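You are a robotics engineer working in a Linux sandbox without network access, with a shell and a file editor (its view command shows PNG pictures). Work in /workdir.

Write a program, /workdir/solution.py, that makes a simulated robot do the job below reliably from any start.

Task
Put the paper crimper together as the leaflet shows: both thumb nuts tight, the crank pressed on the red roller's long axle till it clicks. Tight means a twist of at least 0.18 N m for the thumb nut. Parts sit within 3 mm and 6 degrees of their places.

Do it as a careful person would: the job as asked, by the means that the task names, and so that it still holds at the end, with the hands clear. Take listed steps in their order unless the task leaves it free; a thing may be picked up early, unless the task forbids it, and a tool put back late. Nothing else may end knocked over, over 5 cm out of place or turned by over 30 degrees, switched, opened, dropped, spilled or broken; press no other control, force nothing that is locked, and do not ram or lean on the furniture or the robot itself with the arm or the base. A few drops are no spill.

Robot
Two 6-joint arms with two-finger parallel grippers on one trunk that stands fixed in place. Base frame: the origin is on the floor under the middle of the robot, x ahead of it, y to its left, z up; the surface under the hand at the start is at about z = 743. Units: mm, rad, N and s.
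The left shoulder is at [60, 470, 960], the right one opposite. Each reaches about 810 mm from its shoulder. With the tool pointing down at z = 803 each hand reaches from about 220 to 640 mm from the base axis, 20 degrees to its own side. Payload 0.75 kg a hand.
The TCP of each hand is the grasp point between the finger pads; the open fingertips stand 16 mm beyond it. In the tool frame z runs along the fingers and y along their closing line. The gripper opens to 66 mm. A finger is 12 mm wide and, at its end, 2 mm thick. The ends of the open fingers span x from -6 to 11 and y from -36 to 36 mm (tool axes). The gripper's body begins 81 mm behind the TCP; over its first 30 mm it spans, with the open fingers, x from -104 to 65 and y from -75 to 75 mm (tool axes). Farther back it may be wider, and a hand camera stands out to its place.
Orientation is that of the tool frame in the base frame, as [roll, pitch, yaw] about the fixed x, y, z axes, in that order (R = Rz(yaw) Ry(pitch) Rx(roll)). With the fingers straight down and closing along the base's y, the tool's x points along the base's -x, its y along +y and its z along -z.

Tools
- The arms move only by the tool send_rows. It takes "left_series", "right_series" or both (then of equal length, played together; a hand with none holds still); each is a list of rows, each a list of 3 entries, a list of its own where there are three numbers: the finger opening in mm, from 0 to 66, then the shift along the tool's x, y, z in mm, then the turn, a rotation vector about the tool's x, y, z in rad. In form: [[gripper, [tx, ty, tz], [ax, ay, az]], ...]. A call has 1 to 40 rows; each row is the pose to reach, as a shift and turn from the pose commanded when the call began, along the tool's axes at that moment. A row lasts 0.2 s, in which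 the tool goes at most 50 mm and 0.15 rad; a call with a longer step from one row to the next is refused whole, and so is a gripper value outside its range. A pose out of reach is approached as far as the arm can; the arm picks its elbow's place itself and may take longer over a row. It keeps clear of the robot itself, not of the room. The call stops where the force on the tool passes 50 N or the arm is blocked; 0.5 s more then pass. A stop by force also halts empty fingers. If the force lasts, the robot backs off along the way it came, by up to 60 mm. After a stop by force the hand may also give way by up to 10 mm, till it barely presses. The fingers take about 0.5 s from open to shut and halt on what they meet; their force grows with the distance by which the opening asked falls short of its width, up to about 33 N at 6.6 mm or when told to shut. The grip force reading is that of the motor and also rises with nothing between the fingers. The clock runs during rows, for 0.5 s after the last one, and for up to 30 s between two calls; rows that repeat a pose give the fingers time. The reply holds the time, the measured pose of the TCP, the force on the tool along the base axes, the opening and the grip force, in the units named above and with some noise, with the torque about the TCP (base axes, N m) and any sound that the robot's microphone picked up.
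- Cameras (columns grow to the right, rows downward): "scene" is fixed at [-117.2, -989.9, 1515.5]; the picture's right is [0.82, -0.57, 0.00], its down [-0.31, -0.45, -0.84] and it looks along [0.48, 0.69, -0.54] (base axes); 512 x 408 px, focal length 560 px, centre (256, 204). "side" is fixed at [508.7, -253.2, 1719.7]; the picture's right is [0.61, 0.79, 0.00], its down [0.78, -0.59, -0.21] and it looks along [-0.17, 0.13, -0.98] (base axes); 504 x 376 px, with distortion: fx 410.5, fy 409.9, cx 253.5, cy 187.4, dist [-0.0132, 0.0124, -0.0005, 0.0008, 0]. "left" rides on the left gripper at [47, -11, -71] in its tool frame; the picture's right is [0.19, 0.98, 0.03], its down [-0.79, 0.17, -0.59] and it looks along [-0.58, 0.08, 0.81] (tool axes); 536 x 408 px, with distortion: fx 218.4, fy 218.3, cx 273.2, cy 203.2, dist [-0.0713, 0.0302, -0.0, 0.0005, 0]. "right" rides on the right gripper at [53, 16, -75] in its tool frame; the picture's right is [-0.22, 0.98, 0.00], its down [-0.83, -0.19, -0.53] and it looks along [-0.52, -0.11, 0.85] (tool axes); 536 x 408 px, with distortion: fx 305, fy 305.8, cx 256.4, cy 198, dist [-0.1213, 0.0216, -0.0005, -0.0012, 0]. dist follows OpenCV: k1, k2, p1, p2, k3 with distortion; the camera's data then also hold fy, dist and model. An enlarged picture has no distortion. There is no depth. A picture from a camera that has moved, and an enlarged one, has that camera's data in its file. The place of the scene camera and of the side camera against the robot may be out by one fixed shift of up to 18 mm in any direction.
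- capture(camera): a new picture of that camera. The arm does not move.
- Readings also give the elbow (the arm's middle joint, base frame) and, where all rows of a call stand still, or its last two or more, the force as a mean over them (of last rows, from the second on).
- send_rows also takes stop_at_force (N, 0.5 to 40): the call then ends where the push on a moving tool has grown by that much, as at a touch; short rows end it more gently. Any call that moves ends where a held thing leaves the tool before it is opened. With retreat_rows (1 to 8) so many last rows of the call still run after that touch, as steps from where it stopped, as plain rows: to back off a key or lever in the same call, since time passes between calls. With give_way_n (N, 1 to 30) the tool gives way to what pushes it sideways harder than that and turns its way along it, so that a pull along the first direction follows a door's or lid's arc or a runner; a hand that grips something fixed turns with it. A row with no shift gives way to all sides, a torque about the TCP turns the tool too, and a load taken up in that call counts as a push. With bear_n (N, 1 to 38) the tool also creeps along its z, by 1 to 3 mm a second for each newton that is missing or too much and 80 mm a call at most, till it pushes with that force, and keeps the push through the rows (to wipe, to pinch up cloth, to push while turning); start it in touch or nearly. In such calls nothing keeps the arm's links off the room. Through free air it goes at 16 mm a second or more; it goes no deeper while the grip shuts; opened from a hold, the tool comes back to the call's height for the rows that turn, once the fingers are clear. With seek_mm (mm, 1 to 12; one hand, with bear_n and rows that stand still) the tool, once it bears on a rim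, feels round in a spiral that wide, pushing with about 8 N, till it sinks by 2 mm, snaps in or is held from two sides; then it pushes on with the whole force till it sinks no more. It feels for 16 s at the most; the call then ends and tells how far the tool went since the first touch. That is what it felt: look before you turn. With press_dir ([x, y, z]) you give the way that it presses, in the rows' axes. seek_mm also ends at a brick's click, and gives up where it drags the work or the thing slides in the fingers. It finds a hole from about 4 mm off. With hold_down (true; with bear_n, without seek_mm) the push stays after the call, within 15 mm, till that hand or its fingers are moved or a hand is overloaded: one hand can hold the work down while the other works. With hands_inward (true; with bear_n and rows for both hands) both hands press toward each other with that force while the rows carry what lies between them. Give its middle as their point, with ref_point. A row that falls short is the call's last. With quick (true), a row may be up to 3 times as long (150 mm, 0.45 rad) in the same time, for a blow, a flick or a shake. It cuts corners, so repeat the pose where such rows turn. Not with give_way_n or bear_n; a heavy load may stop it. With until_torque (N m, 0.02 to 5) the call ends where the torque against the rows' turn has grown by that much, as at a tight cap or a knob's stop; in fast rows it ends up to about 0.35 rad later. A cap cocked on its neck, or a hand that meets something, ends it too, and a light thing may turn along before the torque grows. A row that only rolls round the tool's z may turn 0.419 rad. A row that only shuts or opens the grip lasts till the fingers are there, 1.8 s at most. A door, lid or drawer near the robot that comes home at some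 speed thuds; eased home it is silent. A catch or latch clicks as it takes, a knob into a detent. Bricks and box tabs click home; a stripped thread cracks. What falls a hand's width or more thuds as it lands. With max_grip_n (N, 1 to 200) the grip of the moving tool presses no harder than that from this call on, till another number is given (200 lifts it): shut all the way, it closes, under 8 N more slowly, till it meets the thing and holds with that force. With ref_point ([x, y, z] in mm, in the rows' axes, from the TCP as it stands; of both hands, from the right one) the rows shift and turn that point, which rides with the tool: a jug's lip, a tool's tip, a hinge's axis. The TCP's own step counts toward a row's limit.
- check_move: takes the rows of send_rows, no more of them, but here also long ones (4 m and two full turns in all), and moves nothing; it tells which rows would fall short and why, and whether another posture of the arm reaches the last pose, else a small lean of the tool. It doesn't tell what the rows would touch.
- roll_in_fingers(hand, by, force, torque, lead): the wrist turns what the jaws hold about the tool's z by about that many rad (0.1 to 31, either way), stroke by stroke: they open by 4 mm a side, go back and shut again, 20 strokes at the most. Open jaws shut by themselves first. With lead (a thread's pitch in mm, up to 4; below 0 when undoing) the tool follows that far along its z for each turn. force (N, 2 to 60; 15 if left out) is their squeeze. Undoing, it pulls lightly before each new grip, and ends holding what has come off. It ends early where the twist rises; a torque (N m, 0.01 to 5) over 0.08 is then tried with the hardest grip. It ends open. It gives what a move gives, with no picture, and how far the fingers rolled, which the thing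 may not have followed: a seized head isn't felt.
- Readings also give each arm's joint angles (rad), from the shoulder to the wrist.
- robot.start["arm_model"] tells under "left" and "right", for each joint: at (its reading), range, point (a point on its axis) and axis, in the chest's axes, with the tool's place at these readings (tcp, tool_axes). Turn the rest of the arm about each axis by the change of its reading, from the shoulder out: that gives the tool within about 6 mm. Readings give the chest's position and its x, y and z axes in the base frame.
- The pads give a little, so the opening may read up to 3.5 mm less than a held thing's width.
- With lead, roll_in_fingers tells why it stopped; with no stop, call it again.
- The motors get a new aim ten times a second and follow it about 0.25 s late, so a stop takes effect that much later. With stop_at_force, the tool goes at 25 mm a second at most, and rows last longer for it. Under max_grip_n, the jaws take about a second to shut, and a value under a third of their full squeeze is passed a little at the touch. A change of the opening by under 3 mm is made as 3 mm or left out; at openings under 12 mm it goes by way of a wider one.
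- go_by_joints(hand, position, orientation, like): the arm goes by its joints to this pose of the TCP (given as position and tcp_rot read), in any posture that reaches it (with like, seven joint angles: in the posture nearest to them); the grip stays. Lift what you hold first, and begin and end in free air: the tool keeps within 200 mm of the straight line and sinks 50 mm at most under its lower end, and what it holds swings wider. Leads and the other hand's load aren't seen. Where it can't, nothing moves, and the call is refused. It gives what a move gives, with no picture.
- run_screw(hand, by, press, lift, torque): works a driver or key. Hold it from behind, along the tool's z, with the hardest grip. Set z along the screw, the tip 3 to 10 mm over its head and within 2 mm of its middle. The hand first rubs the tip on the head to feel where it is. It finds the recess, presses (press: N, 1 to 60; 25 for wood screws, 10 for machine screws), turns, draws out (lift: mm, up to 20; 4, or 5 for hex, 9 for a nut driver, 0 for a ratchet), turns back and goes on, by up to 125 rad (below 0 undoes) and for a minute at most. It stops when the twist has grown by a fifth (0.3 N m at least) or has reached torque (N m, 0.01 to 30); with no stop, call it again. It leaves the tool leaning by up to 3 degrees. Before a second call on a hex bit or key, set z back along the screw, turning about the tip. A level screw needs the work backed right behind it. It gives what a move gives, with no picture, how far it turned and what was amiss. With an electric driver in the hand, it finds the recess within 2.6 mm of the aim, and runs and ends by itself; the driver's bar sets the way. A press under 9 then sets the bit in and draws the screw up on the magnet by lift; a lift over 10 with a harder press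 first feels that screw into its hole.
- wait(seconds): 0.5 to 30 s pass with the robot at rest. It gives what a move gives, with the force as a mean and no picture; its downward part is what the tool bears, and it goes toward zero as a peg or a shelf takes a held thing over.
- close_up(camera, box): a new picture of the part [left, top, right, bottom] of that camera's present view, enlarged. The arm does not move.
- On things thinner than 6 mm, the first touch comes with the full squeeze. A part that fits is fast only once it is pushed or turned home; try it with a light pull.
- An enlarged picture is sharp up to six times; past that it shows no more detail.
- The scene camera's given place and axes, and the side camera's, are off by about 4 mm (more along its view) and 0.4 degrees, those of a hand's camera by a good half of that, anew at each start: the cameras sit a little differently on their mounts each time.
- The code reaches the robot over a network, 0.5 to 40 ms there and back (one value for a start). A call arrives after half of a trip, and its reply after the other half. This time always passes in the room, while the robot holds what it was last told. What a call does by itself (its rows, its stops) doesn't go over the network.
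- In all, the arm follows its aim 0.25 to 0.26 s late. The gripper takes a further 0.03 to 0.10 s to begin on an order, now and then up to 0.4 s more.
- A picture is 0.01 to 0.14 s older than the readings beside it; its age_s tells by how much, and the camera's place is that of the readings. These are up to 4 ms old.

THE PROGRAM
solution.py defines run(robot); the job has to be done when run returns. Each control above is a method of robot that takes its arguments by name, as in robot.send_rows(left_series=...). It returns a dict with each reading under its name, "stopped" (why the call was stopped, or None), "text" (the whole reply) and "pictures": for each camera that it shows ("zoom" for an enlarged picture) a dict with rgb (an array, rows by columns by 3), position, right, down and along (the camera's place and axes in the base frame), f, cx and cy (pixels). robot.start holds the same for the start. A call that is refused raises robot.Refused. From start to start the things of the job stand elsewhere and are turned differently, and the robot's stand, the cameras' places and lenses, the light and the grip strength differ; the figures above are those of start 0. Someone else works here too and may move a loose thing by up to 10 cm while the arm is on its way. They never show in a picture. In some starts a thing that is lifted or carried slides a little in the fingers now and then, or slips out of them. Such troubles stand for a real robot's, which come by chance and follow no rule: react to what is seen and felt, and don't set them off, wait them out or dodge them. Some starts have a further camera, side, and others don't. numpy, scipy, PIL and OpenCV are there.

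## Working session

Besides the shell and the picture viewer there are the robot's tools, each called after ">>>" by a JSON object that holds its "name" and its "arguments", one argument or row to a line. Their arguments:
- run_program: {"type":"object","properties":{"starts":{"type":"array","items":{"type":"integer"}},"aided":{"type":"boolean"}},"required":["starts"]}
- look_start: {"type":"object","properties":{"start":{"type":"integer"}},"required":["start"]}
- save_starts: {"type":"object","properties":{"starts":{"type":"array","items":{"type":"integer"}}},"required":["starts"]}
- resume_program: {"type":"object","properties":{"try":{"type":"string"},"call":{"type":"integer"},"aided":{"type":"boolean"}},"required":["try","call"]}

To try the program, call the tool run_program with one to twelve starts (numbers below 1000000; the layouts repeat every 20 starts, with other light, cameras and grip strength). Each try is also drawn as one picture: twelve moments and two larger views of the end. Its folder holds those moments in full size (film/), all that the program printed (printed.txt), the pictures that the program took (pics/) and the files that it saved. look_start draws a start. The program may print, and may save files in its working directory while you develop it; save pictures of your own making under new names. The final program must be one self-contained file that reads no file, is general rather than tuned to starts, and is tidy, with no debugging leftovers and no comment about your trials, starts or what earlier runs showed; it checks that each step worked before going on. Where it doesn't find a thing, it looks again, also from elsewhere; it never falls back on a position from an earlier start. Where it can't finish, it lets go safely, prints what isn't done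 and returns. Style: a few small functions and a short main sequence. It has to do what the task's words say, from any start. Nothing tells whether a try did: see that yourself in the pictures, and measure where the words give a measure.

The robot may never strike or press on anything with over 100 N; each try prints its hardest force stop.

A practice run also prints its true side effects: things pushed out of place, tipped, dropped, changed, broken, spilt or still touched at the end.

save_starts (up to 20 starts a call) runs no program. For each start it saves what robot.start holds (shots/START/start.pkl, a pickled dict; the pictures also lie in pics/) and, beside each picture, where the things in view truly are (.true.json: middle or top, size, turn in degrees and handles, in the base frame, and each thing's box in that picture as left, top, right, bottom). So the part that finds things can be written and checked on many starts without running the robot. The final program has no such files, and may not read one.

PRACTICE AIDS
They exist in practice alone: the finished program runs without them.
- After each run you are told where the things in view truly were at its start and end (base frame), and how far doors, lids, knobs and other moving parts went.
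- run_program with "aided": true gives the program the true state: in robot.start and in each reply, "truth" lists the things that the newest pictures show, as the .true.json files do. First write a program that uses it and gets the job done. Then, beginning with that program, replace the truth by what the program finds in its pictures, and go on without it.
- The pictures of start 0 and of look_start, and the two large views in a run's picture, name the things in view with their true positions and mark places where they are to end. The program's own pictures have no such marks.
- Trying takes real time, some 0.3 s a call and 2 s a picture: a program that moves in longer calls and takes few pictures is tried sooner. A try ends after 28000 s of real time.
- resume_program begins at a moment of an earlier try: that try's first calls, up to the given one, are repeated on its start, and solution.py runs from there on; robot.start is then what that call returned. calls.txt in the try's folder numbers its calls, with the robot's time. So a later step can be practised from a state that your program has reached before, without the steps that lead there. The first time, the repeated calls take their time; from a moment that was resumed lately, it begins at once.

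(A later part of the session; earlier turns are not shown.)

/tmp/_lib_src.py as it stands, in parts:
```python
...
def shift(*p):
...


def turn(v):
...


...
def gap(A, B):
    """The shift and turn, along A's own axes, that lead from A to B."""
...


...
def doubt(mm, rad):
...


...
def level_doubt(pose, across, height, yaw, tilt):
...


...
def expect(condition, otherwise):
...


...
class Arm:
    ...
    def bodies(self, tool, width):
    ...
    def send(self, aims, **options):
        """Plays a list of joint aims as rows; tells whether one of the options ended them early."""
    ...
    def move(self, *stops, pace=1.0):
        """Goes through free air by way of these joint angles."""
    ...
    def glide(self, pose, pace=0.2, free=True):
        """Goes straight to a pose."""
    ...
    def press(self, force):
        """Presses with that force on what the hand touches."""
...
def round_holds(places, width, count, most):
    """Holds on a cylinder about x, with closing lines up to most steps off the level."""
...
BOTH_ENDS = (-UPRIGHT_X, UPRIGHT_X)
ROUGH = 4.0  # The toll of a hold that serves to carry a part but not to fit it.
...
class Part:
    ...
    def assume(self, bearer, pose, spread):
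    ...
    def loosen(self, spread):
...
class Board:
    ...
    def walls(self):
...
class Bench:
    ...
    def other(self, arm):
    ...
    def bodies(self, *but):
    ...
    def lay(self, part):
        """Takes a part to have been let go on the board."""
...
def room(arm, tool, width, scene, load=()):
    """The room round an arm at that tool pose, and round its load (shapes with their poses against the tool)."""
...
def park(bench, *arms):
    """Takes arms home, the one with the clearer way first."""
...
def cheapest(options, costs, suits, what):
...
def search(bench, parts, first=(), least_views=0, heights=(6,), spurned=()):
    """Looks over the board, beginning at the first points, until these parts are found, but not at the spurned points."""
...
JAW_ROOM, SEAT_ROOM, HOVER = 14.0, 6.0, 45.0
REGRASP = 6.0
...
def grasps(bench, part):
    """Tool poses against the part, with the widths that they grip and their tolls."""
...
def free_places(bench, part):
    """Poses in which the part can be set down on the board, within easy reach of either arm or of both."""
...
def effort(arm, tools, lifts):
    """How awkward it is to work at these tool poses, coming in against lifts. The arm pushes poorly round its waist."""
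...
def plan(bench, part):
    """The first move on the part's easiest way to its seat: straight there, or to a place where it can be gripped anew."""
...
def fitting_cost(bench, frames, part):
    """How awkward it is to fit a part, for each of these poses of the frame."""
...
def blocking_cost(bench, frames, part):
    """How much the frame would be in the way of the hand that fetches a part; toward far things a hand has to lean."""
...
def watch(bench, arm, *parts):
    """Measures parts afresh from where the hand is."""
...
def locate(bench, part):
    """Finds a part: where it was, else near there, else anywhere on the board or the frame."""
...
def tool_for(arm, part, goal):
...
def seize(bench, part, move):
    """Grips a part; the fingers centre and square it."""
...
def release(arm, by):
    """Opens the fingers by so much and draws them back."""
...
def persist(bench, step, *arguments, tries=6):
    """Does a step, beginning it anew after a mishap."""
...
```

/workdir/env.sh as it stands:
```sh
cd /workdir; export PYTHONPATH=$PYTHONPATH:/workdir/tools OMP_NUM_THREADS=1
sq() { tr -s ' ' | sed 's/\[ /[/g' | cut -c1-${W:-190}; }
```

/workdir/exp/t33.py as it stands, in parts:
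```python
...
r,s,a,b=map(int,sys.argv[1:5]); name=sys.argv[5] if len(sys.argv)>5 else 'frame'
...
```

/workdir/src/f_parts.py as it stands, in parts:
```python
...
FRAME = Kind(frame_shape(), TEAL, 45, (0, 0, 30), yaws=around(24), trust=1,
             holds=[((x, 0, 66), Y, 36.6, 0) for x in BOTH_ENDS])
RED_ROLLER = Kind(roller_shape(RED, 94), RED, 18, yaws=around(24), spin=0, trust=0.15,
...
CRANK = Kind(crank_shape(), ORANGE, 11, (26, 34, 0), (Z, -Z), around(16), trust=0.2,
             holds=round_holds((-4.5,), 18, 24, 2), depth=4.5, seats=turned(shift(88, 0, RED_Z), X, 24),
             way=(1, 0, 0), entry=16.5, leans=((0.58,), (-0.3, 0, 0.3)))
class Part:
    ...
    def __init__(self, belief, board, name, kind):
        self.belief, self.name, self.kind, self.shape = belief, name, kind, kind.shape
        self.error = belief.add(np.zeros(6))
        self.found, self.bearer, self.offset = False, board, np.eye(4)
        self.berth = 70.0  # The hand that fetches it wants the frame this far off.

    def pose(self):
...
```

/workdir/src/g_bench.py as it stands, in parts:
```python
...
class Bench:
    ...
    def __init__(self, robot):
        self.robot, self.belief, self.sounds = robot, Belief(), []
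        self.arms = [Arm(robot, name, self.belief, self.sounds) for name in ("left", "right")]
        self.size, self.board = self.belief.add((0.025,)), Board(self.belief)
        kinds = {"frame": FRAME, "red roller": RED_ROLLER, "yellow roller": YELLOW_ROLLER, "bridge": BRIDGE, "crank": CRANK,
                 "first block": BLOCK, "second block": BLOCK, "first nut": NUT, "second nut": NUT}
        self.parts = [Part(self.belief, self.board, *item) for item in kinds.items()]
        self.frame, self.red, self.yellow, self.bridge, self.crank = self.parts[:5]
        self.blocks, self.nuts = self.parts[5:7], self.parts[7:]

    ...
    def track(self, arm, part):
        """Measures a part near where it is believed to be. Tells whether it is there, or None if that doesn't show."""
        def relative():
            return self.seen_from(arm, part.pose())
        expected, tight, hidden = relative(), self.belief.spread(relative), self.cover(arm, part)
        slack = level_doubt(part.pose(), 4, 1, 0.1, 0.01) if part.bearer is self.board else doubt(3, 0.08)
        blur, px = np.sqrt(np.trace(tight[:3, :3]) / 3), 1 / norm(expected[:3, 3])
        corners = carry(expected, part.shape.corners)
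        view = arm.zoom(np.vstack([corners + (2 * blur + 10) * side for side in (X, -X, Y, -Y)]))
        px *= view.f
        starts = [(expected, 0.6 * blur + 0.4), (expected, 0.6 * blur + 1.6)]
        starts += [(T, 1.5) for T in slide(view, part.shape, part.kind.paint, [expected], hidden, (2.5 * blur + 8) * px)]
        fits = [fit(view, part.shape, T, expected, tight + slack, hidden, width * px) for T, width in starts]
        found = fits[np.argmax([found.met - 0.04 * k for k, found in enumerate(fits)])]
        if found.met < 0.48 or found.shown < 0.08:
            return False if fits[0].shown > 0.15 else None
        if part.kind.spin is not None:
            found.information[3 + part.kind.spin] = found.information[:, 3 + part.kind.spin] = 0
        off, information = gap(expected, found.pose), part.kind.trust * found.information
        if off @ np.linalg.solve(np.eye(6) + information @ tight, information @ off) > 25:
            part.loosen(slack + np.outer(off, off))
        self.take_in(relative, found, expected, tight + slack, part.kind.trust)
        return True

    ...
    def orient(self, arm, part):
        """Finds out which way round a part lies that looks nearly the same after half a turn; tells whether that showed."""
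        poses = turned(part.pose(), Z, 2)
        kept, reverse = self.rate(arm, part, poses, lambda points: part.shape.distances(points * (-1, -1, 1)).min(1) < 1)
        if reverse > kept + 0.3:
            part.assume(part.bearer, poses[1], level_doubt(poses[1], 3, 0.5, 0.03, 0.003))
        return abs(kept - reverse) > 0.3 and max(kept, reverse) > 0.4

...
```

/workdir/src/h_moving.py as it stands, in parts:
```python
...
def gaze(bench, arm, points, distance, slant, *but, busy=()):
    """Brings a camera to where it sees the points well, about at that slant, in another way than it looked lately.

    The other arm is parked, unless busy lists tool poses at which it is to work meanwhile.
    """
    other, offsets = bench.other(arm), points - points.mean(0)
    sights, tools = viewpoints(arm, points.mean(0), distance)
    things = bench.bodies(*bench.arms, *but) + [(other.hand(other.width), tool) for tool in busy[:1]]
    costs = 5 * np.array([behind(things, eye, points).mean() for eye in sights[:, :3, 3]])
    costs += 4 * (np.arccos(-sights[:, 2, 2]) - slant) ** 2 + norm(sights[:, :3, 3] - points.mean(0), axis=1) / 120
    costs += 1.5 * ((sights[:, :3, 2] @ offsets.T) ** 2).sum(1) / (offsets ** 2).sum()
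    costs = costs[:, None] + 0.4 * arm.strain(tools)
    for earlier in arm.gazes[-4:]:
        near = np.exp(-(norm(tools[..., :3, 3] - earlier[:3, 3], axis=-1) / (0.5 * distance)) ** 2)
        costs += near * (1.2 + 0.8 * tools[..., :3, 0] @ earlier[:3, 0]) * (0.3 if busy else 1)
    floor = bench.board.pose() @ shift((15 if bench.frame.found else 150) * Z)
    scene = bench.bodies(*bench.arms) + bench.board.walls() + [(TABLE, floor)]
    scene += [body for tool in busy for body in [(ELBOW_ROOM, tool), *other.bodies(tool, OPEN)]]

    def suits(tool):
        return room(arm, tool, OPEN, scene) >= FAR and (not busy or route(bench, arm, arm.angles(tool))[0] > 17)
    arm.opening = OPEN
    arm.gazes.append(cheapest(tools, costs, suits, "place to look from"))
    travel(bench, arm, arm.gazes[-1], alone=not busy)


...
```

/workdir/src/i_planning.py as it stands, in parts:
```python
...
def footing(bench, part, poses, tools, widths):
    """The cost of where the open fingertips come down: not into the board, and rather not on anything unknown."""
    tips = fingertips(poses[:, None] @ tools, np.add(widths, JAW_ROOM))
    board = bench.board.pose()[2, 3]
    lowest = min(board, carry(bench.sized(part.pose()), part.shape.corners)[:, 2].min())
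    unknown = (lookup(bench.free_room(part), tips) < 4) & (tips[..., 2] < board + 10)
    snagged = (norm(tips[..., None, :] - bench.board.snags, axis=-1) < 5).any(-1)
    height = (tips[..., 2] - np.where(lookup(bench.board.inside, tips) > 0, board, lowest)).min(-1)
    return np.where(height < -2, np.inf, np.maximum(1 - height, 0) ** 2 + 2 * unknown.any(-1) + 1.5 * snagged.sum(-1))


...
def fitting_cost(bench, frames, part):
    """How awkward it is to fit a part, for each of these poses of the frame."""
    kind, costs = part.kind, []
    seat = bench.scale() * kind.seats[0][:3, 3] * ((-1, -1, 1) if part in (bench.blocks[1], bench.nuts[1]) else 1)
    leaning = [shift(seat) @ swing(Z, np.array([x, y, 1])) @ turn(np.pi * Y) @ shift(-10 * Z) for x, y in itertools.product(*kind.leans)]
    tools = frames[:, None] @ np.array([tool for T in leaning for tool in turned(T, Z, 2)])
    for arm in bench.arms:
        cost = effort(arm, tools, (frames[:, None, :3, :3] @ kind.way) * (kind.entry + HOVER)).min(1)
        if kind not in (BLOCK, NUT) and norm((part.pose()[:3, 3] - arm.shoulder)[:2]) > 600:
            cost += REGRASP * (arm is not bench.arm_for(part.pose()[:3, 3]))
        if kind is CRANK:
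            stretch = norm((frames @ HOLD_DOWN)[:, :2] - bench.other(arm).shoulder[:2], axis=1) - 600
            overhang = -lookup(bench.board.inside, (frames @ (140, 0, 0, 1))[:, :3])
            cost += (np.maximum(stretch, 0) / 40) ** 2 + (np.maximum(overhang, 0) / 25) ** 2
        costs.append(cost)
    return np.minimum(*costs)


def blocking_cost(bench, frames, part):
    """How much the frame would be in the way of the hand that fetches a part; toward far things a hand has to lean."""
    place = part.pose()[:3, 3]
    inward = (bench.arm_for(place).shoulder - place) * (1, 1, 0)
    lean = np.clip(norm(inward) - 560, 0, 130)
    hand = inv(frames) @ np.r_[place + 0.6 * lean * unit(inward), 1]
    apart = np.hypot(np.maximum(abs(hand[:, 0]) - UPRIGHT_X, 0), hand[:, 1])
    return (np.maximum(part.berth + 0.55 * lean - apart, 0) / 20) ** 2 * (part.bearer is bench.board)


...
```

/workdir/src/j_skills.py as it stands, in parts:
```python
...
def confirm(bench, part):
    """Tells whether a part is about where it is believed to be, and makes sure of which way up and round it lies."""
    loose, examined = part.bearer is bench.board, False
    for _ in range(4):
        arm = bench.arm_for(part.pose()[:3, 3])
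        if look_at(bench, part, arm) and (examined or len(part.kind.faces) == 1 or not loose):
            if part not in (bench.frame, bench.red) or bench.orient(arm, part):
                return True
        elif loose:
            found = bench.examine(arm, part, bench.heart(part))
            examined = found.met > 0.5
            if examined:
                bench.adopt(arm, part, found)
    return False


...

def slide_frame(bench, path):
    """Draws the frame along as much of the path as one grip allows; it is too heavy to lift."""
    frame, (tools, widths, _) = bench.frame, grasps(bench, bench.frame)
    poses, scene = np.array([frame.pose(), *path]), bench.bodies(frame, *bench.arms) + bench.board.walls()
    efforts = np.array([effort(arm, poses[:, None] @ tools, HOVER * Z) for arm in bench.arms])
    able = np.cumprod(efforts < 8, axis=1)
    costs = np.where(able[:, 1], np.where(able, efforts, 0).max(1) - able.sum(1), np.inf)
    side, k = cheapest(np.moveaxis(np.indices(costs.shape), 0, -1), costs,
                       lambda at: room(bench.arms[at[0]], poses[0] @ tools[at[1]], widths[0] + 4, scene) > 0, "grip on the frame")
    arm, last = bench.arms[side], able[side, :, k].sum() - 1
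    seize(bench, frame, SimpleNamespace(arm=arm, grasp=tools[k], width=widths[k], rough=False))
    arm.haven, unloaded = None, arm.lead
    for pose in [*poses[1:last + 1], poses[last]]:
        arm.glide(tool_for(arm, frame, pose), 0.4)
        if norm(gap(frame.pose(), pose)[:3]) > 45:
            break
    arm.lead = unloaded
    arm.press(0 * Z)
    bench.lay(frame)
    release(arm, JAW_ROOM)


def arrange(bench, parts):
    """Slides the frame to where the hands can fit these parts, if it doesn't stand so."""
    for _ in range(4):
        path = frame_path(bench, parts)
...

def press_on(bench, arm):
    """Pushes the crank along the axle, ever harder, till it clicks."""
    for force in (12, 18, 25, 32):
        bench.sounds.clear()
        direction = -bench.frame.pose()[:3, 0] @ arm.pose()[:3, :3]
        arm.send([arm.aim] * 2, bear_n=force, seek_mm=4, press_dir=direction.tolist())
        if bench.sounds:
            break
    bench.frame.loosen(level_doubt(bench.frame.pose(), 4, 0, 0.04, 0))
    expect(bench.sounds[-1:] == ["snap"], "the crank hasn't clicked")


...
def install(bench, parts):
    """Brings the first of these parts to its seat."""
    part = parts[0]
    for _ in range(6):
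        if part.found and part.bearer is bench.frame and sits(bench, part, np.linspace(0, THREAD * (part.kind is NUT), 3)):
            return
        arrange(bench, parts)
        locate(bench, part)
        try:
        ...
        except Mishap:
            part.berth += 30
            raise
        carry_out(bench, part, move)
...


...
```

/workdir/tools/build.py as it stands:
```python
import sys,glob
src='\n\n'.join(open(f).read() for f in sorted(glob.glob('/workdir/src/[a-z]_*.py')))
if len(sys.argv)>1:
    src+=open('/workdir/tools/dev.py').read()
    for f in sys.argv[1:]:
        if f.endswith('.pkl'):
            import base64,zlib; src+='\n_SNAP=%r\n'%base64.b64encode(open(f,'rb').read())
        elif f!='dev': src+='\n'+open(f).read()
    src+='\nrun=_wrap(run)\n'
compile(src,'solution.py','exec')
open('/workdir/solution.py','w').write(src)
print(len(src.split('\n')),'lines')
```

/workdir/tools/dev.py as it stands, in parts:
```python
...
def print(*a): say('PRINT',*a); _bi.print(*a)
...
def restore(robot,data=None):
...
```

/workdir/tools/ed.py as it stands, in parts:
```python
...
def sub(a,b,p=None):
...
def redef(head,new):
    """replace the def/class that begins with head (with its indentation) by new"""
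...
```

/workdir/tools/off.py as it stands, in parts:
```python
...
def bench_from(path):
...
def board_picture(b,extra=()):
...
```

View /workdir/view/a.png

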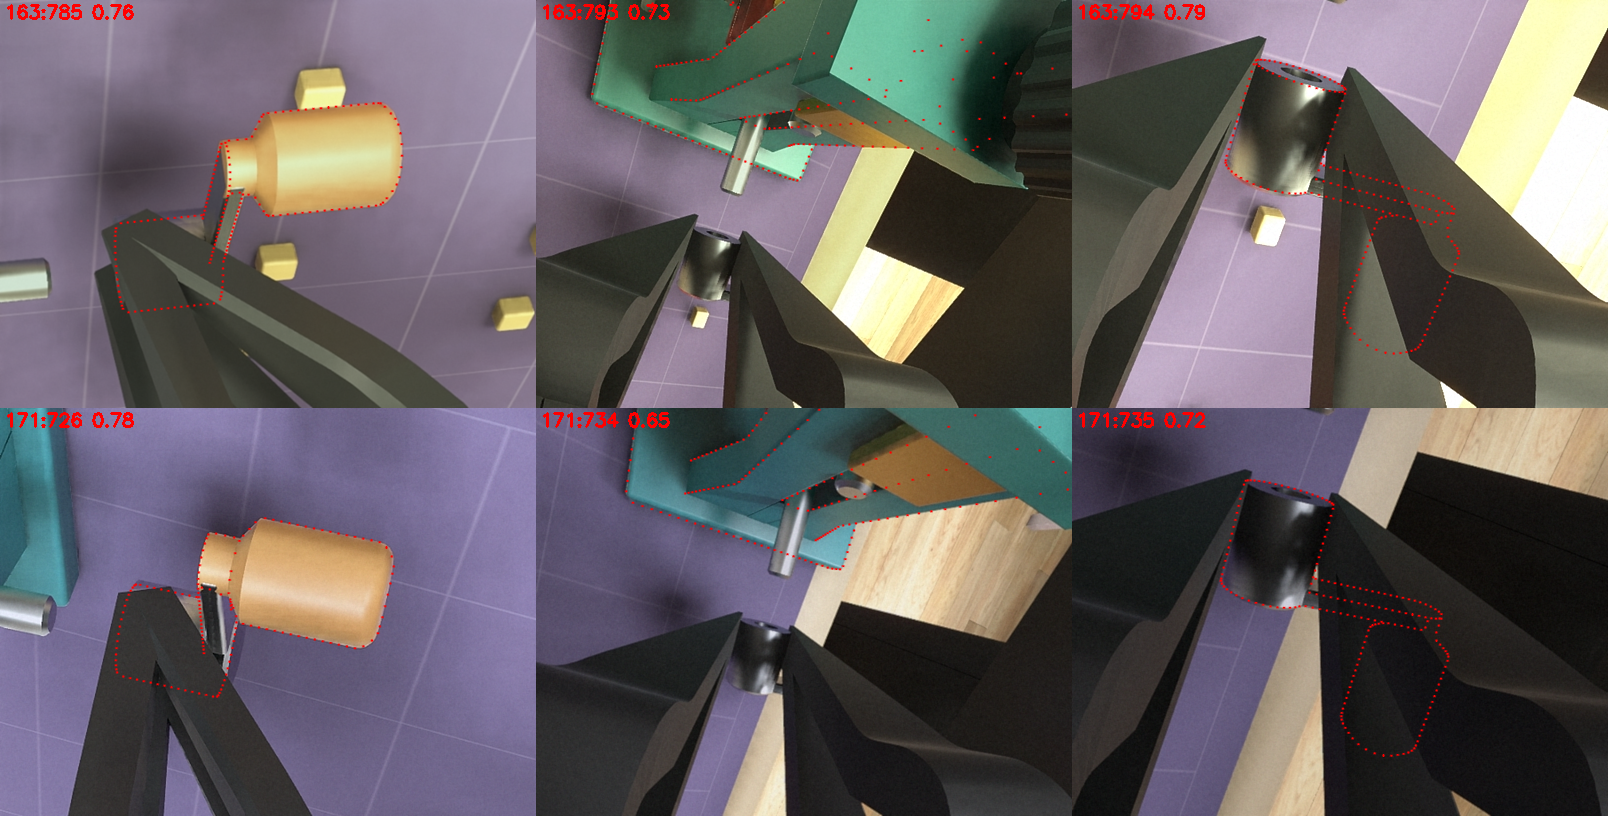

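```bash
. /workdir/env.sh; cd /workdir; W=130 tools/lg 023 163 807 822; python exp/t33.py 23 163 797 809 crank; tools/lg 021 131 | grep -A14 "hasn't clicked" | grep -E "saw|MISS" | head -12
```

```text
[807] anchor [-0. -0.1 0.1 -0. -0.1 -0.2] [3. -1. -2.]
[808] grip 14.8
[809] glide [0.2 0.9 1.9 -0.1 -0.3 -0.1] [4. -3. -4.]
[810] anchor [2.7 -3.7 1.5 -0.3 0.1 -0.5] [-5. -7. -0.]
[811] grip 0.0
[812] glide [0.2 -2.9 -4.5 -0.5 0.4 -0.5] [1. 2. -3.]
[818] saw frame met 0.73 shown 0.58 chi 6 off [-8.1 0.1 -0.1 -0. -0.2 2.6]
[819] rate frame [80 40]
797 l w 15.8 F [-4  3  1] M [-0.1 -0.2  0.1] part [340 171 792] 106 tool [ 0  0 10] [-0.3  0.  -0.9]
798 l w 15.8 F [-4  4  2] M [ 0.1  0.1 -0.2] part [341 169 792] 106 tool [ 0  0 10] [-0.3  0.  -0.9]
800 l w 15.8 F [-1  0 -2] M [-0.  -0.2  0.1] part [344 151 792] 108 tool [ 0  0 10] [-0.3  0.  -0.9]
802 l w 14.6 F [-1  1 -1] M [-0.  -0.2  0.1] part [345 150 794] 111 tool [ 0  0 10] [-0.3  0.  -0.9]
804 l w 14.6 F [-1  1  2] M [ 0.  -0.1  0. ] part [345 148 794] 113 tool [ 0  0 10] [-0.3  0.  -0.9]
806 l w 14.8 F [-2  0 -3] M [-0.  -0.2  0.1] part [343 148 796] 114 tool [ 0  0 10] [-0.3  0.  -0.9]
808 l w 14.8 F [ 2 -1 -1] M [ 0.1  0.2 -0.1] part [343 148 796] 114 tool [ 0  0 10] [-0.3  0.  -0.9]
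809 l w 14.8 F [ 4 -3 -4] M [ 0.  -0.2  0. ] part [328 214 794] 107 tool [ 0  0 10] [-0.3  0.  -0.9]
[852] MISSED False frame by right ['0.08/0.60', '0.06/0.65', '0.10/0.66']
[853] saw frame met 0.53 shown 0.76 chi 0 off [0. -0. -0.9 -0.1 0.2 0.]
[856] saw frame met 0.76 shown 0.58 chi 1 off [-0.4 0. 0.1 0.1 -0.1 -0.]
[860] saw crank met 0.76 shown 0.16 chi 0 off [1.3 -0.9 0.2 -0.7 4.2 2.1]
[917] MISSED False frame by right ['0.05/0.34', '0.05/0.35', '0.08/0.40']
[920] MISSED False frame by right ['0.02/0.36', '0.02/0.34', '0.02/0.34']
[923] MISSED False frame by right ['0.04/0.55', '0.06/0.65', '0.07/0.69']
[1045] MISSED False frame by right ['0.07/0.37', '0.19/0.41', '0.12/0.47']
[1048] MISSED False frame by right ['0.24/0.50', '0.29/0.53', '0.11/0.55']
[1051] MISSED False frame by right ['0.13/0.59', '0.14/0.58', '0.08/0.66']
```

```bash
. /workdir/env.sh; cd /workdir; W=130 tools/lg 023 163 820 828; c=$(tools/lg 023 163 820 828 | grep -m1 crank | sed 's/^\[\([0-9]*\)\].*/\1/'); python tools/show.py 23:163:794,$c,818 c3
```

```text
[823] saw crank met 0.69 shown 0.15 chi 1 off [1.1 -0.4 -2. -0.2 -7.2 -3.2]
[824] glide [3.6 1.2 0.4 -0. -0.1 0.3] [3. 0. 6.]
[825] glide [5. 0.8 6.7 -0.8 -0.2 1.] [0. 2. 8.]
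[826] glide [5.3 0.8 9.5 -1. -0.2 1.2] [1. -0. 8.]
[828] glide [-3.4 1.6 -5.4 0.3 0.3 -0.1] [10. -8. -4.]
```

View /workdir/view/a.png

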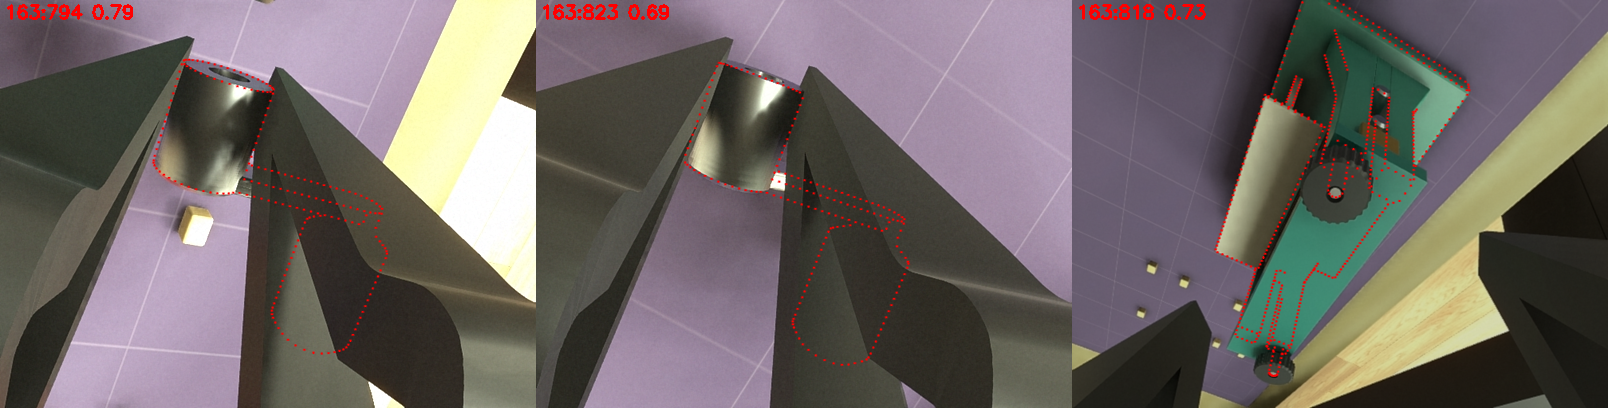

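```bash
. /workdir/env.sh; cd /workdir; cat runs/02[123]*/log.txt | grep -E " rate (red|frame)" | sed 's/.*rate //' | tr -s ' ' | sed 's/\[ /[/; s/red roller/r/; s/frame/f/' | sort | tr -d '\n' | sed 's/[fr] \[/ /g; s/\]/,/g'; echo; cat > /tmp/e.py <<'E'
import sys; sys.path+=['/workdir/tools']
from ed import *
redef('def press_on(','''
def press_on(bench, arm, seat):
    """Feels the crank onto the axle and pushes it, ever harder, till it clicks. The other hand leans against the push."""
    frame, crank = bench.frame, bench.crank
    bench.sounds.clear()
    arm.send([arm.aim] * 2, bear_n=12, seek_mm=4, press_dir=(-frame.pose()[:3, 0] @ arm.pose()[:3, :3]).tolist())
    for force in (14, 18, 22, 27, 32, 37):
        frame.loosen(level_doubt(frame.pose(), 4, 0, 0.04, 0))
        if bench.sounds:
            break
        watch(bench, arm, frame, crank)
        off, axle = (inv(frame.pose()) @ crank.pose() - seat)[:3, 3], frame.pose()[:3, 0]
        expect(off[0] < 12 and norm(off[1:]) < 4.5, "the crank has missed the axle")
        bench.other(arm).press(min(force - 8, 14) * axle - 28 * Z)
        arm.press(-force * axle)
    arm.press(0 * Z)
    expect(bench.sounds[-1:] == ["snap"], "the crank hasn't clicked")
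''')
sub('press_on(bench, arm)\n','press_on(bench, arm, move.seat)\n')
sub("things = bench.bodies(*bench.arms, *but) + [","things = bench.bodies(*bench.arms, *but) + bench.board.walls() + [")
sub("return False if fits[0].shown > 0.15 else None","return False if fits[0].shown > 0.15 and fits[0].met < 0.34 else None")
sub('''    snagged = (norm(tips[..., None, :] - bench.board.snags, axis=-1) < 5).any(-1)''','''    snagged = (norm(tips[..., None, :] - bench.board.snags, axis=-1) < 5).sum((-1, -2))''')
sub("1.5 * snagged.sum(-1))","4 * snagged)")
sub('''holds=round_holds((-4.5,), 18, 24, 2), depth=4.5, seats=''','''holds=round_holds((-4.5,), 18, 24, 2) + [((22, 34, 0), Y, 18, ROUGH)], depth=4.5,
             seats=''')
sub("holds=[((x, 0, 66), Y, 36.6, 0) for x in BOTH_ENDS])","holds=[((0, -34.4, 62), Y, 31.3, 0)] + [((x, 0, 66), Y, 36.6, 5) for x in BOTH_ENDS])")
redef('def slide_frame(','''
def slide_frame(bench, path):
    """Draws the frame along as much of the path as one grip allows; it is too heavy to lift."""
    def suits(option):
        side, k = option
        return all(room(bench.arms[side], poses[0] @ tools[k] @ shift(-back * Z), widths[k] + more, scene) > 0
                   for back, more in ((0, 4), (0, JAW_ROOM), (20, JAW_ROOM)))
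    frame, (tools, widths, tolls) = bench.frame, grasps(bench, bench.frame)
    poses, scene = np.array([frame.pose(), *path]), bench.bodies(*bench.arms) + bench.board.walls()
    efforts = np.array([effort(arm, poses[:, None] @ tools, HOVER * Z) for arm in bench.arms])
    able = np.cumprod(efforts < 8, axis=1)
    costs = np.where(able[:, 1], np.where(able, efforts, 0).max(1) - able.sum(1) + tolls, np.inf)
    side, k = cheapest(np.moveaxis(np.indices(costs.shape), 0, -1), costs, suits, "grip on the frame")
    arm, last = bench.arms[side], able[side, :, k].sum() - 1
    seize(bench, frame, SimpleNamespace(arm=arm, grasp=tools[k], width=widths[k], rough=False))
    arm.haven, unloaded, square = None, arm.lead, arm.width
    for pose in [*poses[1:last + 1], poses[last]]:
        arm.glide(tool_for(arm, frame, pose), 0.4)
        if norm(gap(frame.pose(), pose)[:3]) > 45 or abs(arm.width - square) > 1.3:
            break
    arm.lead = unloaded
    arm.press(0 * Z)
    bench.lay(frame)
    release(arm, JAW_ROOM)
''')
sub('''    for _ in range(4):
        path = frame_path''','''    for _ in range(7):
        path = frame_path''')
E
python /tmp/e.py; ls runs/023_start178/*.pkl; cat exp/few.py; ls exp | tail -30 | tr '\n' ' '; tools/lg 023 178 | grep SNAP;  tools/lg 023 168 | grep SNAP | tail -1; tools/lg 023 171 | grep SNAP | tail -1; tools/lg 023 163 | grep SNAP | tail -1
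```

```text
 0 43, 12 0, 64 0, 68 0, 68 33, 69 9, 71 0, 72 56, 74 26, 74 43, 76 17, 77 22, 77 29, 77 3, 77 3, 77 42, 78 0, 78 13, 78 27, 78 29, 79 2, 79 4, 80 22, 80 40, 80 48, 81 0, 81 0, 81 22, 81 36, 81 43, 81 45, 81 6, 81 8, 83 0, 83 29, 83 5, 83 7, 84 33, 84 47, 84 50, 84 6, 85 0, 85 13, 85 29, 85 32, 85 40, 85 4, 86 0, 86 10, 86 13, 86 22, 86 2, 86 39, 86 43, 86 44, 86 8, 87 21, 87 22, 87 24, 87 44, 87 46, 88 14, 88 35, 88 4, 89 26, 89 30, 90 46, 0 3, 4 73, 48 33, 49 30, 50 6, 54 5, 55 3, 55 7, 56 5, 58 3, 59 1, 60 4, 62 4, 62 54, 65 0, 65 60, 66 17, 70 32, 72 1, 72 22, 73 2, 73 4, 77 42, 79 16,
runs/023_start178/log.pkl
runs/023_start178/snap_at_redroller.pkl
_G['tries']=4
t11.py t12.py t13.py t14.py t15.py t16.py t17.py t18.py t19.py t2.py t20.py t21.py t22.py t23.py t24.py t25.py t26.py t3.py t30.py t31.py t32.py t33.py t34.py t4.py t5.py t6.py t7.py t8.py t9.py vis.py [66] SNAP at_redroller 66
[766] SNAP at_crank 766
[702] SNAP at_crank 702
[763] SNAP at_crank 763
```

```bash
. /workdir/env.sh; cd /workdir; cat > /tmp/e.py <<'E'
import sys; sys.path+=['/workdir/tools']
from ed import *
sub('''        if reverse > kept + 0.3:
            part.assume(part.bearer, poses[1], level_doubt(poses[1], 3, 0.5, 0.03, 0.003))
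        return abs(kept - reverse) > 0.3 and max(kept, reverse) > 0.4''','''        if reverse > max(kept + 0.3, 0.58):
            part.assume(part.bearer, poses[1], level_doubt(poses[1], 3, 0.5, 0.03, 0.003))
            return True
        return kept > max(reverse + 0.3, 0.58 if part is self.frame else 0.4)''')
E
python /tmp/e.py; cat > exp/res.py <<'E'
_G['tries']=4
def run(robot):
    bench,_=restore(robot)
    to_do=[p for p in [bench.red, bench.yellow, *bench.blocks, bench.bridge, *bench.nuts, bench.crank] if p.bearer is not bench.frame]
    for _ in range(_G.get('steps',1)):
        persist(bench, fit_next, to_do); to_do.pop(0)
        if not to_do: break
    park(bench,*bench.arms)
E
python tools/build.py exp/res.py runs/023_start178/snap_at_redroller.pkl
```

```text
1860 lines
```

>>> {"name": "resume_program", "arguments": {
  "try": "023_start178",
  "call": 66
}}

```text
start 178: the program ran to its end; ended at 344 s after 173 calls; force stops 0; side effects: none; picture: runs/024_start178/film.png
truly, at the start (base frame, mm): crimper frame middle [464.0, -39.0, 821.0], turned -88.0 degrees; red fluted roller middle [437.0, 198.0, 769.0], turned -6.0 degrees; yellow fluted roller middle [527.0, 190.0, 769.0], turned -62.0 degrees; bearing block middle [610.0, 15.0, 766.0], turned -79.0 degrees; bearing block middle [565.0, -14.0, 766.0], turned 61.0 degrees; top bridge middle [525.0, -298.0, 766.0], turned -83.0 degrees; thumb nut middle [321.0, -115.0, 761.0], turned 122.0 degrees; thumb nut middle [375.0, -24.0, 761.0], turned -30.0 degrees; hand crank middle [623.0, 183.0, 763.0], turned 125.0 degrees; purple project board middle [479.0, -45.0, 753.0], turned -102.0 degrees
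truly, at the end (base frame, mm): crimper frame middle [392.0, -214.0, 821.0], turned 127.0 degrees; red fluted roller middle [437.0, 198.0, 769.0], turned -8.0 degrees; yellow fluted roller middle [526.0, 192.0, 768.0], turned -65.0 degrees; bearing block middle [610.0, 15.0, 766.0], turned -79.0 degrees; bearing block middle [565.0, -14.0, 766.0], turned 61.0 degrees; top bridge middle [525.0, -298.0, 766.0], turned -83.0 degrees; thumb nut middle [321.0, -115.0, 761.0], turned 122.0 degrees; thumb nut middle [350.0, -82.0, 761.0], turned -31.0 degrees; hand crank middle [623.0, 183.0, 763.0], turned 125.0 degrees; purple project board middle [479.0, -45.0, 753.0], turned -102.0 degrees
Trouble: no hand can take the part to its seat
Trouble: no hand can take the part to its seat
Trouble: no hand can take the part to its seat
Trouble: no hand can take the part to its seat
EXC pect
    raise Mishap(otherwise)
<run_path>.Mishap: no hand can take the part to its seat
```

```bash
. /workdir/env.sh; cd /workdir; tools/ev 024 178; python exp/t33.py 24 178 6 36 | cut -c1-75; cat > exp/t35.py <<'E'
import sys; sys.path+=['/workdir/tools']
from off import *
import lib
b=bench_from('/workdir/runs/023_start178/snap_at_redroller.pkl')
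cv2.imwrite('/workdir/view/b.png',cv2.resize(board_picture(b),None,fx=2,fy=2))
for p in [b.red,b.yellow,*b.blocks,b.bridge,*b.nuts,b.crank]:
    F=np.array([b.frame.pose(),b.board.pose()@shift(398,-210,0)@turn(np.radians(122)*Z)])
    print(p.name,fitting_cost(b,F,p),blocking_cost(b,F,p))
b.frame.assume(b.board,F[1],doubt(1,.01))
print(b.red.pose())
try: plan(b,b.red)
except Mishap as e: print(e)
P=free_places(b,b.red); print(np.unique(P[:,:2,3].round(),axis=0).tolist())
im=cv2.resize(board_picture(b,[(b.red.shape,T) for T in P]),None,fx=2,fy=2); cv2.imwrite('/workdir/view/a.png',np.vstack([cv2.imread('/workdir/view/b.png')[:400],im[:400]]))
E
python exp/t35.py
```

```text
[0] SLIDE [470 -31] -88 to [400 -212] 120 18
[19] SLID [438 -105] -121
[22] SLIDE [440 -103] -121 to [400 -212] 120 12
[38] SLID [411 -138] -120
[41] SLIDE [413 -137] -120 to [400 -212] 120 9
[55] SLID [402 -146] -119
[58] SLIDE [401 -147] -119 to [400 -212] 120 8
[74] SLID [390 -188] -164
[77] SLIDE [392 -187] -162 to [400 -212] 120 5
[93] SLID [387 -229] 150
[96] SLIDE [389 -229] 152 to [400 -212] 120 2
[111] SLID [394 -208] 122
[125] PRINT Trouble: no hand can take the part to its seat
[143] PRINT Trouble: no hand can take the part to its seat
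[158] PRINT Trouble: no hand can take the part to its seat
[173] PRINT Trouble: no hand can take the part to its seat
 m=f(b,p); say('PLAN',p.name,m.arm.name,p.pose()[:3,3],'up',p.pose()[2,:3],'w',round(m.width,1),'rough'*int(m.rough),'lean',-57*(p.pose()@m.grasp)[:2,2],-57*((m.place if m.sea
6 r w 45.0 F [-7 -7  1] M [-0.2  0.1  0.1] part [469 -31 753] -88 tool [  0
7 r w 45.0 F [-5 -6  2] M [-0.2  0.1  0. ] part [469 -31 753] -88 tool [ -1
8 r w 30.7 F [-5 -6  2] M [-0.3  0.1  0. ] part [469 -31 753] -88 tool [ -1
9 r w 30.7 F [-3  0 -5] M [ 0.1 -0.4  0.3] part [469 -30 753] -88 tool [ -1
10 r w 31.6 F [ 9 12 -4] M [0.  0.3 0.5] part [461 -45 752] -102 tool [ -1 
11 r w 31.6 F [ 9 12 -6] M [-0.1  0.   0.3] part [456 -56 751] -104 tool [ 
12 r w 31.6 F [ 8 12 -6] M [-0.1  0.1  0.5] part [449 -76 749] -119 tool [ 
13 r w 30.4 F [ 10  12 -10] M [-0.   0.2  0.3] part [445 -87 749] -120 tool
14 r w 28.8 F [  9  11 -12] M [0.  0.1 0.2] part [ 438 -105  748] -121 tool
15 r w 28.8 F [-4 -4  0] M [-0.  -0.4 -0. ] part [ 438 -105  749] -121 tool
16 r w 43.7 F [-4 -4  0] M [ 0.1 -0.2  0. ] part [ 438 -105  753] -121 tool
17 r w 43.7 F [ 6  6 -4] M [ 0.1  0.  -0. ] part [ 438 -105  753] -121 tool
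18 r w 43.7 F [ 2  4 -4] M [ 0.2 -0.1 -0. ] part [ 438 -105  753] -121 tool
19 r w 43.7 F [ 1  1 -4] M [ 0.2 -0.1  0. ] part [ 438 -105  753] -121 tool
20 r w 65.7 F [-6 -6 -2] M [ 0.2 -0.1  0. ] part [ 438 -105  753] -121 tool
23 r w 59.8 F [0 0 2] M [-0.2  0.1  0. ] part [ 440 -103  753] -121 tool [ 
25 r w 45.6 F [1 0 3] M [-0.2  0.1 -0. ] part [ 440 -103  753] -121 tool [ 
27 r w 45.6 F [1 0 2] M [-0.2  0.1  0. ] part [ 440 -103  753] -121 tool [ 
28 r w 45.6 F [0 1 3] M [-0.2  0.1 -0. ] part [ 440 -103  753] -121 tool [ 
29 r w 45.6 F [-5 -6  2] M [-0.1  0.2 -0.1] part [ 440 -103  753] -121 tool
30 r w 30.7 F [-5 -5  2] M [-0.2  0.1 -0. ] part [ 440 -103  753] -121 tool
31 r w 31.0 F [10 12 -4] M [-0.2  0.1  0.1] part [ 437 -106  753] -119 tool
32 r w 31.0 F [ 8 12 -7] M [0.1 0.  0.2] part [ 425 -121  752] -119 tool [ 
33 r w 29.1 F [10 11 -8] M [-0.2  0.1  0.3] part [ 411 -138  751] -120 tool
34 r w 29.1 F [ 0  0 -3] M [-0.4  0.   0. ] part [ 411 -138  751] -120 tool
35 r w 44.0 F [-3 -4  0] M [ 0.1 -0.1  0. ] part [ 411 -138  753] -120 tool
36 r w 44.0 F [ 1  1 -4] M [ 0.2 -0.1 -0. ] part [ 411 -138  753] -120 tool
red roller [ inf 6.94] [0. 0.]
yellow roller [1.11 6.22] [0. 0.]
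first block [0.37 0.05] [5.3 0. ]
second block [0.87 0.07] [24.47  0.  ]
bridge [0.9  0.07] [0. 0.]
first nut [ inf 0.05] [0.   0.35]
second nut [ inf 0.07] [0. 0.]
crank [17.5   1.43] [0. 0.]
[[ -0.18   0.98  -0.   443.49]
 [ -0.98  -0.18  -0.   215.18]
 [ -0.     0.     1.   768.48]
 [  0.     0.     0.     1.  ]]
no hand can take the part to its seat
[[325.0, -325.0], [325.0, -300.0], [362.0, -338.0], [362.0, -325.0], [375.0, -338.0], [388.0, -375.0], [388.0, -350.0], [400.0, -350.0], [412.0, -362.0], [450.0, -338.0], [500.0, 300.0], [500.0, 312.0], [525.0, 300.0], [525.0, 312.0], [562.0, -112.0], [575.0, -138.0], [575.0, -112.0], [575.0, -100.0], [588.0, 300.0]]
```

View /workdir/view/a.png

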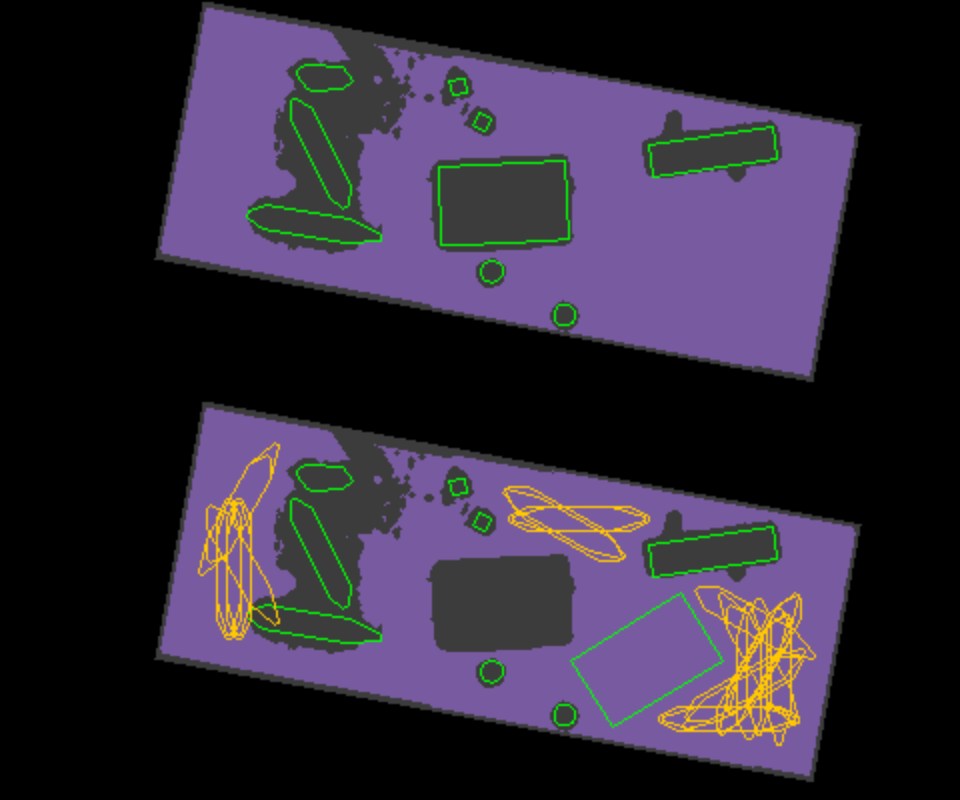

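```bash
. /workdir/env.sh; cd /workdir; cat > /tmp/e.py <<'E'
import sys; sys.path+=['/workdir/tools']
from ed import *
sub("or abs(arm.width - square) > 1.3:","or not -4 < arm.width - square < 1.3:")
sub('''        slide_frame(bench, path)
        locate(bench, bench.frame)
''','''        slide_frame(bench, path)
        locate(bench, bench.frame)
        search(bench, [], [path[0][:3, 3]], least_views=1)
''')
sub('''            part.berth += 30
''','''            part.setbacks += 1
            search(bench, [], least_views=8)
''')
sub("        self.berth = 70.0  # The hand that fetches it wants the frame this far off.\n","        self.setbacks = 0  # So often no way to its seat was found.\n")
sub("part.berth + 0.55 * lean","70 + 30 * part.setbacks + 0.55 * lean")
sub("cost += REGRASP * (arm is not","cost += REGRASP * (1 + 3 * part.setbacks) * (arm is not")
E
python /tmp/e.py; echo "_G['steps']=2" > exp/two.py; python tools/build.py exp/res.py exp/two.py runs/023_start178/snap_at_redroller.pkl
```

```text
1864 lines
```

>>> {"name": "resume_program", "arguments": {
  "try": "023_start178",
  "call": 66
}}

```text
start 178: the program ran to its end; ended at 369 s after 190 calls; force stops 0; side effects: none; picture: runs/025_start178/film.png
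truly, at the start (base frame, mm): crimper frame middle [464.0, -39.0, 821.0], turned -88.0 degrees; red fluted roller middle [437.0, 198.0, 769.0], turned -6.0 degrees; yellow fluted roller middle [527.0, 190.0, 769.0], turned -62.0 degrees; bearing block middle [610.0, 15.0, 766.0], turned -79.0 degrees; bearing block middle [565.0, -14.0, 766.0], turned 61.0 degrees; top bridge middle [525.0, -298.0, 766.0], turned -83.0 degrees; thumb nut middle [321.0, -115.0, 761.0], turned 122.0 degrees; thumb nut middle [375.0, -24.0, 761.0], turned -30.0 degrees; hand crank middle [623.0, 183.0, 763.0], turned 125.0 degrees; purple project board middle [479.0, -45.0, 753.0], turned -102.0 degrees
truly, at the end (base frame, mm): crimper frame middle [396.0, -220.0, 821.0], turned 119.0 degrees; red fluted roller middle [391.0, -211.0, 808.0], turned 29.0 degrees; yellow fluted roller middle [396.0, -219.0, 837.0], turned -151.0 degrees; bearing block middle [610.0, 15.0, 766.0], turned -79.0 degrees; bearing block middle [565.0, -14.0, 766.0], turned 61.0 degrees; top bridge middle [525.0, -298.0, 766.0], turned -83.0 degrees; thumb nut middle [321.0, -115.0, 761.0], turned 122.0 degrees; thumb nut middle [350.0, -82.0, 761.0], turned -31.0 degrees; hand crank middle [623.0, 183.0, 763.0], turned 125.0 degrees
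```

```bash
. /workdir/env.sh; cd /workdir; tools/ev 025 178; python tools/build.py exp/res.py runs/023_start168/snap_at_crank.pkl
```

```text
[0] SLIDE [470 -31] -88 to [400 -212] 120 18
[32] SLID [398 -211] 119
[45] PLAN red roller left [440.2 217.3 769.6] lean [1.9 9.8] [-4.9 8.6] place [425 25]
[66] PLAN red roller right [424 23.9 769.3] lean [-5.1 -14.4] [9.9 22.8] seat [401 -213]
[121] PLAN yellow roller left [528.7 202.8 769] lean [-8.9 -4.4] [-4.9 8.6] place [425 25]
[141] PLAN yellow roller right [425.5 24.8 768.9] lean [-5.2 -14.4] [-9.9 0] seat [403 -211]
1862 lines
```

>>> {"name": "resume_program", "arguments": {
  "try": "023_start168",
  "call": 766
}}

```text
start 168: the program ran to its end; ended at 1461 s after 161 calls; force stops 0; side effects: none; picture: runs/026_start168/film.png
truly, at the start (base frame, mm): crimper frame middle [414.0, -206.0, 815.0], turned 65.0 degrees; red fluted roller middle [367.0, 272.0, 763.0], turned 7.0 degrees; yellow fluted roller middle [456.0, 278.0, 763.0], turned 0.0 degrees; bearing block middle [589.0, -196.0, 761.0], turned -179.0 degrees; bearing block middle [506.0, -51.0, 761.0], turned 132.0 degrees; top bridge middle [533.0, -165.0, 760.0], turned 84.0 degrees; thumb nut middle [379.0, 16.0, 756.0], turned 57.0 degrees; thumb nut middle [302.0, -151.0, 756.0], turned -99.0 degrees; hand crank middle [537.0, 262.0, 757.0], turned 109.0 degrees; purple project board middle [448.0, 43.0, 748.0], turned -92.0 degrees
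truly, at the end (base frame, mm): crimper frame middle [360.0, -114.0, 815.0], turned 121.0 degrees; red fluted roller middle [355.0, -105.0, 802.0], turned 31.0 degrees; yellow fluted roller middle [360.0, -114.0, 831.0], turned 31.0 degrees; bearing block middle [327.0, -58.0, 847.0], turned 121.0 degrees; bearing block middle [393.0, -169.0, 847.0], turned 121.0 degrees; top bridge middle [361.0, -114.0, 864.0], turned 121.0 degrees; thumb nut middle [317.0, -64.0, 875.0], turned -145.0 degrees; thumb nut middle [403.0, -163.0, 875.0], turned 24.0 degrees; hand crank middle [296.0, -36.0, 796.0], turned -149.0 degrees
Trouble: the crank isn't where it was
Trouble: the fingers don't get round the crank
```

```bash
. /workdir/env.sh; cd /workdir; tools/ev 026 168 | grep -v MISSED; W=120 tools/lg 026 168 135 161; python tools/build.py exp/res.py runs/023_start171/snap_at_crank.pkl
```

```text
[7] PLAN crank left [533.9 238.9 760.5] lean [18.4 6.4] [19.5 13.9] seat [317 -31]
[9] PRINT Trouble: the crank isn't where it was
[44] PLAN crank left [494.1 304.3 760.6] lean [17.9 7.7] [19.5 13.9] seat [317 -31]
[56] PRINT Trouble: the fingers don't get round the crank
[76] PLAN crank left [494.4 305.2 760.7] lean [-18 -7.6] [0 19.5] place [375 388]
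[105] PLAN crank left [374.1 387 760.3] lean [0 -19.5] [19.5 13.9] seat [317 -31]
[141] TEXT : [2.6, -10.1, 0.1]|heard: snap| 2 (left hand): it sank and bears again, or is held from two sides*
[135] saw frame met 0.80 shown 0.23 chi 1 off [-0.2 -0.1 0.2 -0. 0.2 0.1]
[136] saw crank met 0.69 shown 0.20 chi 0 off [-0.5 -0.4 1.8 0.3 -0.2 0.1]
[137] glide [0.5 -1. -0. -0.2 0.1 0.2] [-3. 7. 1.]
[138] glide [-0.8 -0. -1.1 -0.1 0.1 -0.] [-3. 8. 0.]
[139] glide [0.3 -0.9 -0.7 -0.2 0. -0.] [-3. 8. 1.]
[140] glide [-0.1 -0.3 -0.3 -0.1 0.1 0.2] [-2. 9. 1.]
[141] TEXT the left tool went since the first touch: [2.6, -10.1, 0.1]|heard: snap|stopped in row 2 (left hand): it sank
[142] anchor [-0.2 0.2 0.1 0.1 0. 0.] [-2. 3. -2.]
[145] glide [0.9 -0.4 -1.1 0.1 0.1 -0.] [3. -9. -4.]
[146] glide [1. -1.2 -0.3 -0.1 -0.1 0.] [3. -11. -4.]
[147] glide [2.1 -1.6 0.6 -0. -0.1 0.] [3. -10. -3.]
[148] anchor [4.4 -7.4 0.3 -0.4 0.4 -0.9] [-0. -3. 5.]
[149] grip 0.0
[150] glide [0.5 -2.4 -0.9 -0.2 0.4 -0.] [0. 0. -4.]
[156] saw crank met 0.68 shown 0.85 chi 5 off [-9.4 2.3 0.8 -2.9 -1.3 0.7]
[157] saw frame met 0.81 shown 0.43 chi 3 off [-2.4 -0.4 0.7 0.1 0.1 0.2]
[158] rate crank [45 25 26 29 8 28 28 25 28 18 20 19 22 20 21 19 21 21 19 24 22 24 60 64 45 25 26 29 8 28 28 25 28 18 20
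 19 24 22 24 60 64]
[159] saw crank met 0.64 shown 1.00 chi 0 off [-0.1 0.8 -0.3 -3.9 -0.4 0.2]
[159] SITS crank True let go at [-10. 2.9 0.4 -0.7 -0.3 1.6] seen [-0. 0.8 -0.2 -0. -0.3 0.2]
[161] cpu 37.72
1862 lines
```

>>> {"name": "resume_program", "arguments": {
  "try": "023_start171",
  "call": 702
}}

```text
start 171: the program ran to its end; ended at 1291 s after 125 calls; force stops 0; side effects: none; picture: runs/027_start171/film.png
truly, at the start (base frame, mm): crimper frame middle [541.0, -9.0, 805.0], turned -64.0 degrees; red fluted roller middle [329.0, 211.0, 754.0], turned 13.0 degrees; yellow fluted roller middle [413.0, 235.0, 754.0], turned 10.0 degrees; bearing block middle [440.0, -4.0, 752.0], turned 174.0 degrees; bearing block middle [645.0, -230.0, 752.0], turned -69.0 degrees; top bridge middle [584.0, -214.0, 749.0], turned 51.0 degrees; thumb nut middle [299.0, 55.0, 747.0], turned -62.0 degrees; thumb nut middle [363.0, -229.0, 747.0], turned 89.0 degrees; hand crank middle [499.0, 268.0, 748.0], turned 148.0 degrees; purple project board middle [452.0, 6.0, 739.0], turned -80.0 degrees
truly, at the end (base frame, mm): crimper frame middle [358.0, -104.0, 805.0], turned 109.0 degrees; red fluted roller middle [355.0, -94.0, 792.0], turned 18.0 degrees; yellow fluted roller middle [357.0, -103.0, 821.0], turned 19.0 degrees; bearing block middle [378.0, -164.0, 836.0], turned 109.0 degrees; bearing block middle [337.0, -43.0, 836.0], turned -71.0 degrees; top bridge middle [358.0, -104.0, 853.0], turned 109.0 degrees; thumb nut middle [326.0, -47.0, 864.0], turned -156.0 degrees; thumb nut middle [389.0, -160.0, 864.0], turned 145.0 degrees; hand crank middle [311.0, -15.0, 796.0], turned -162.0 degrees
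Trouble: the crank has missed the axle
```

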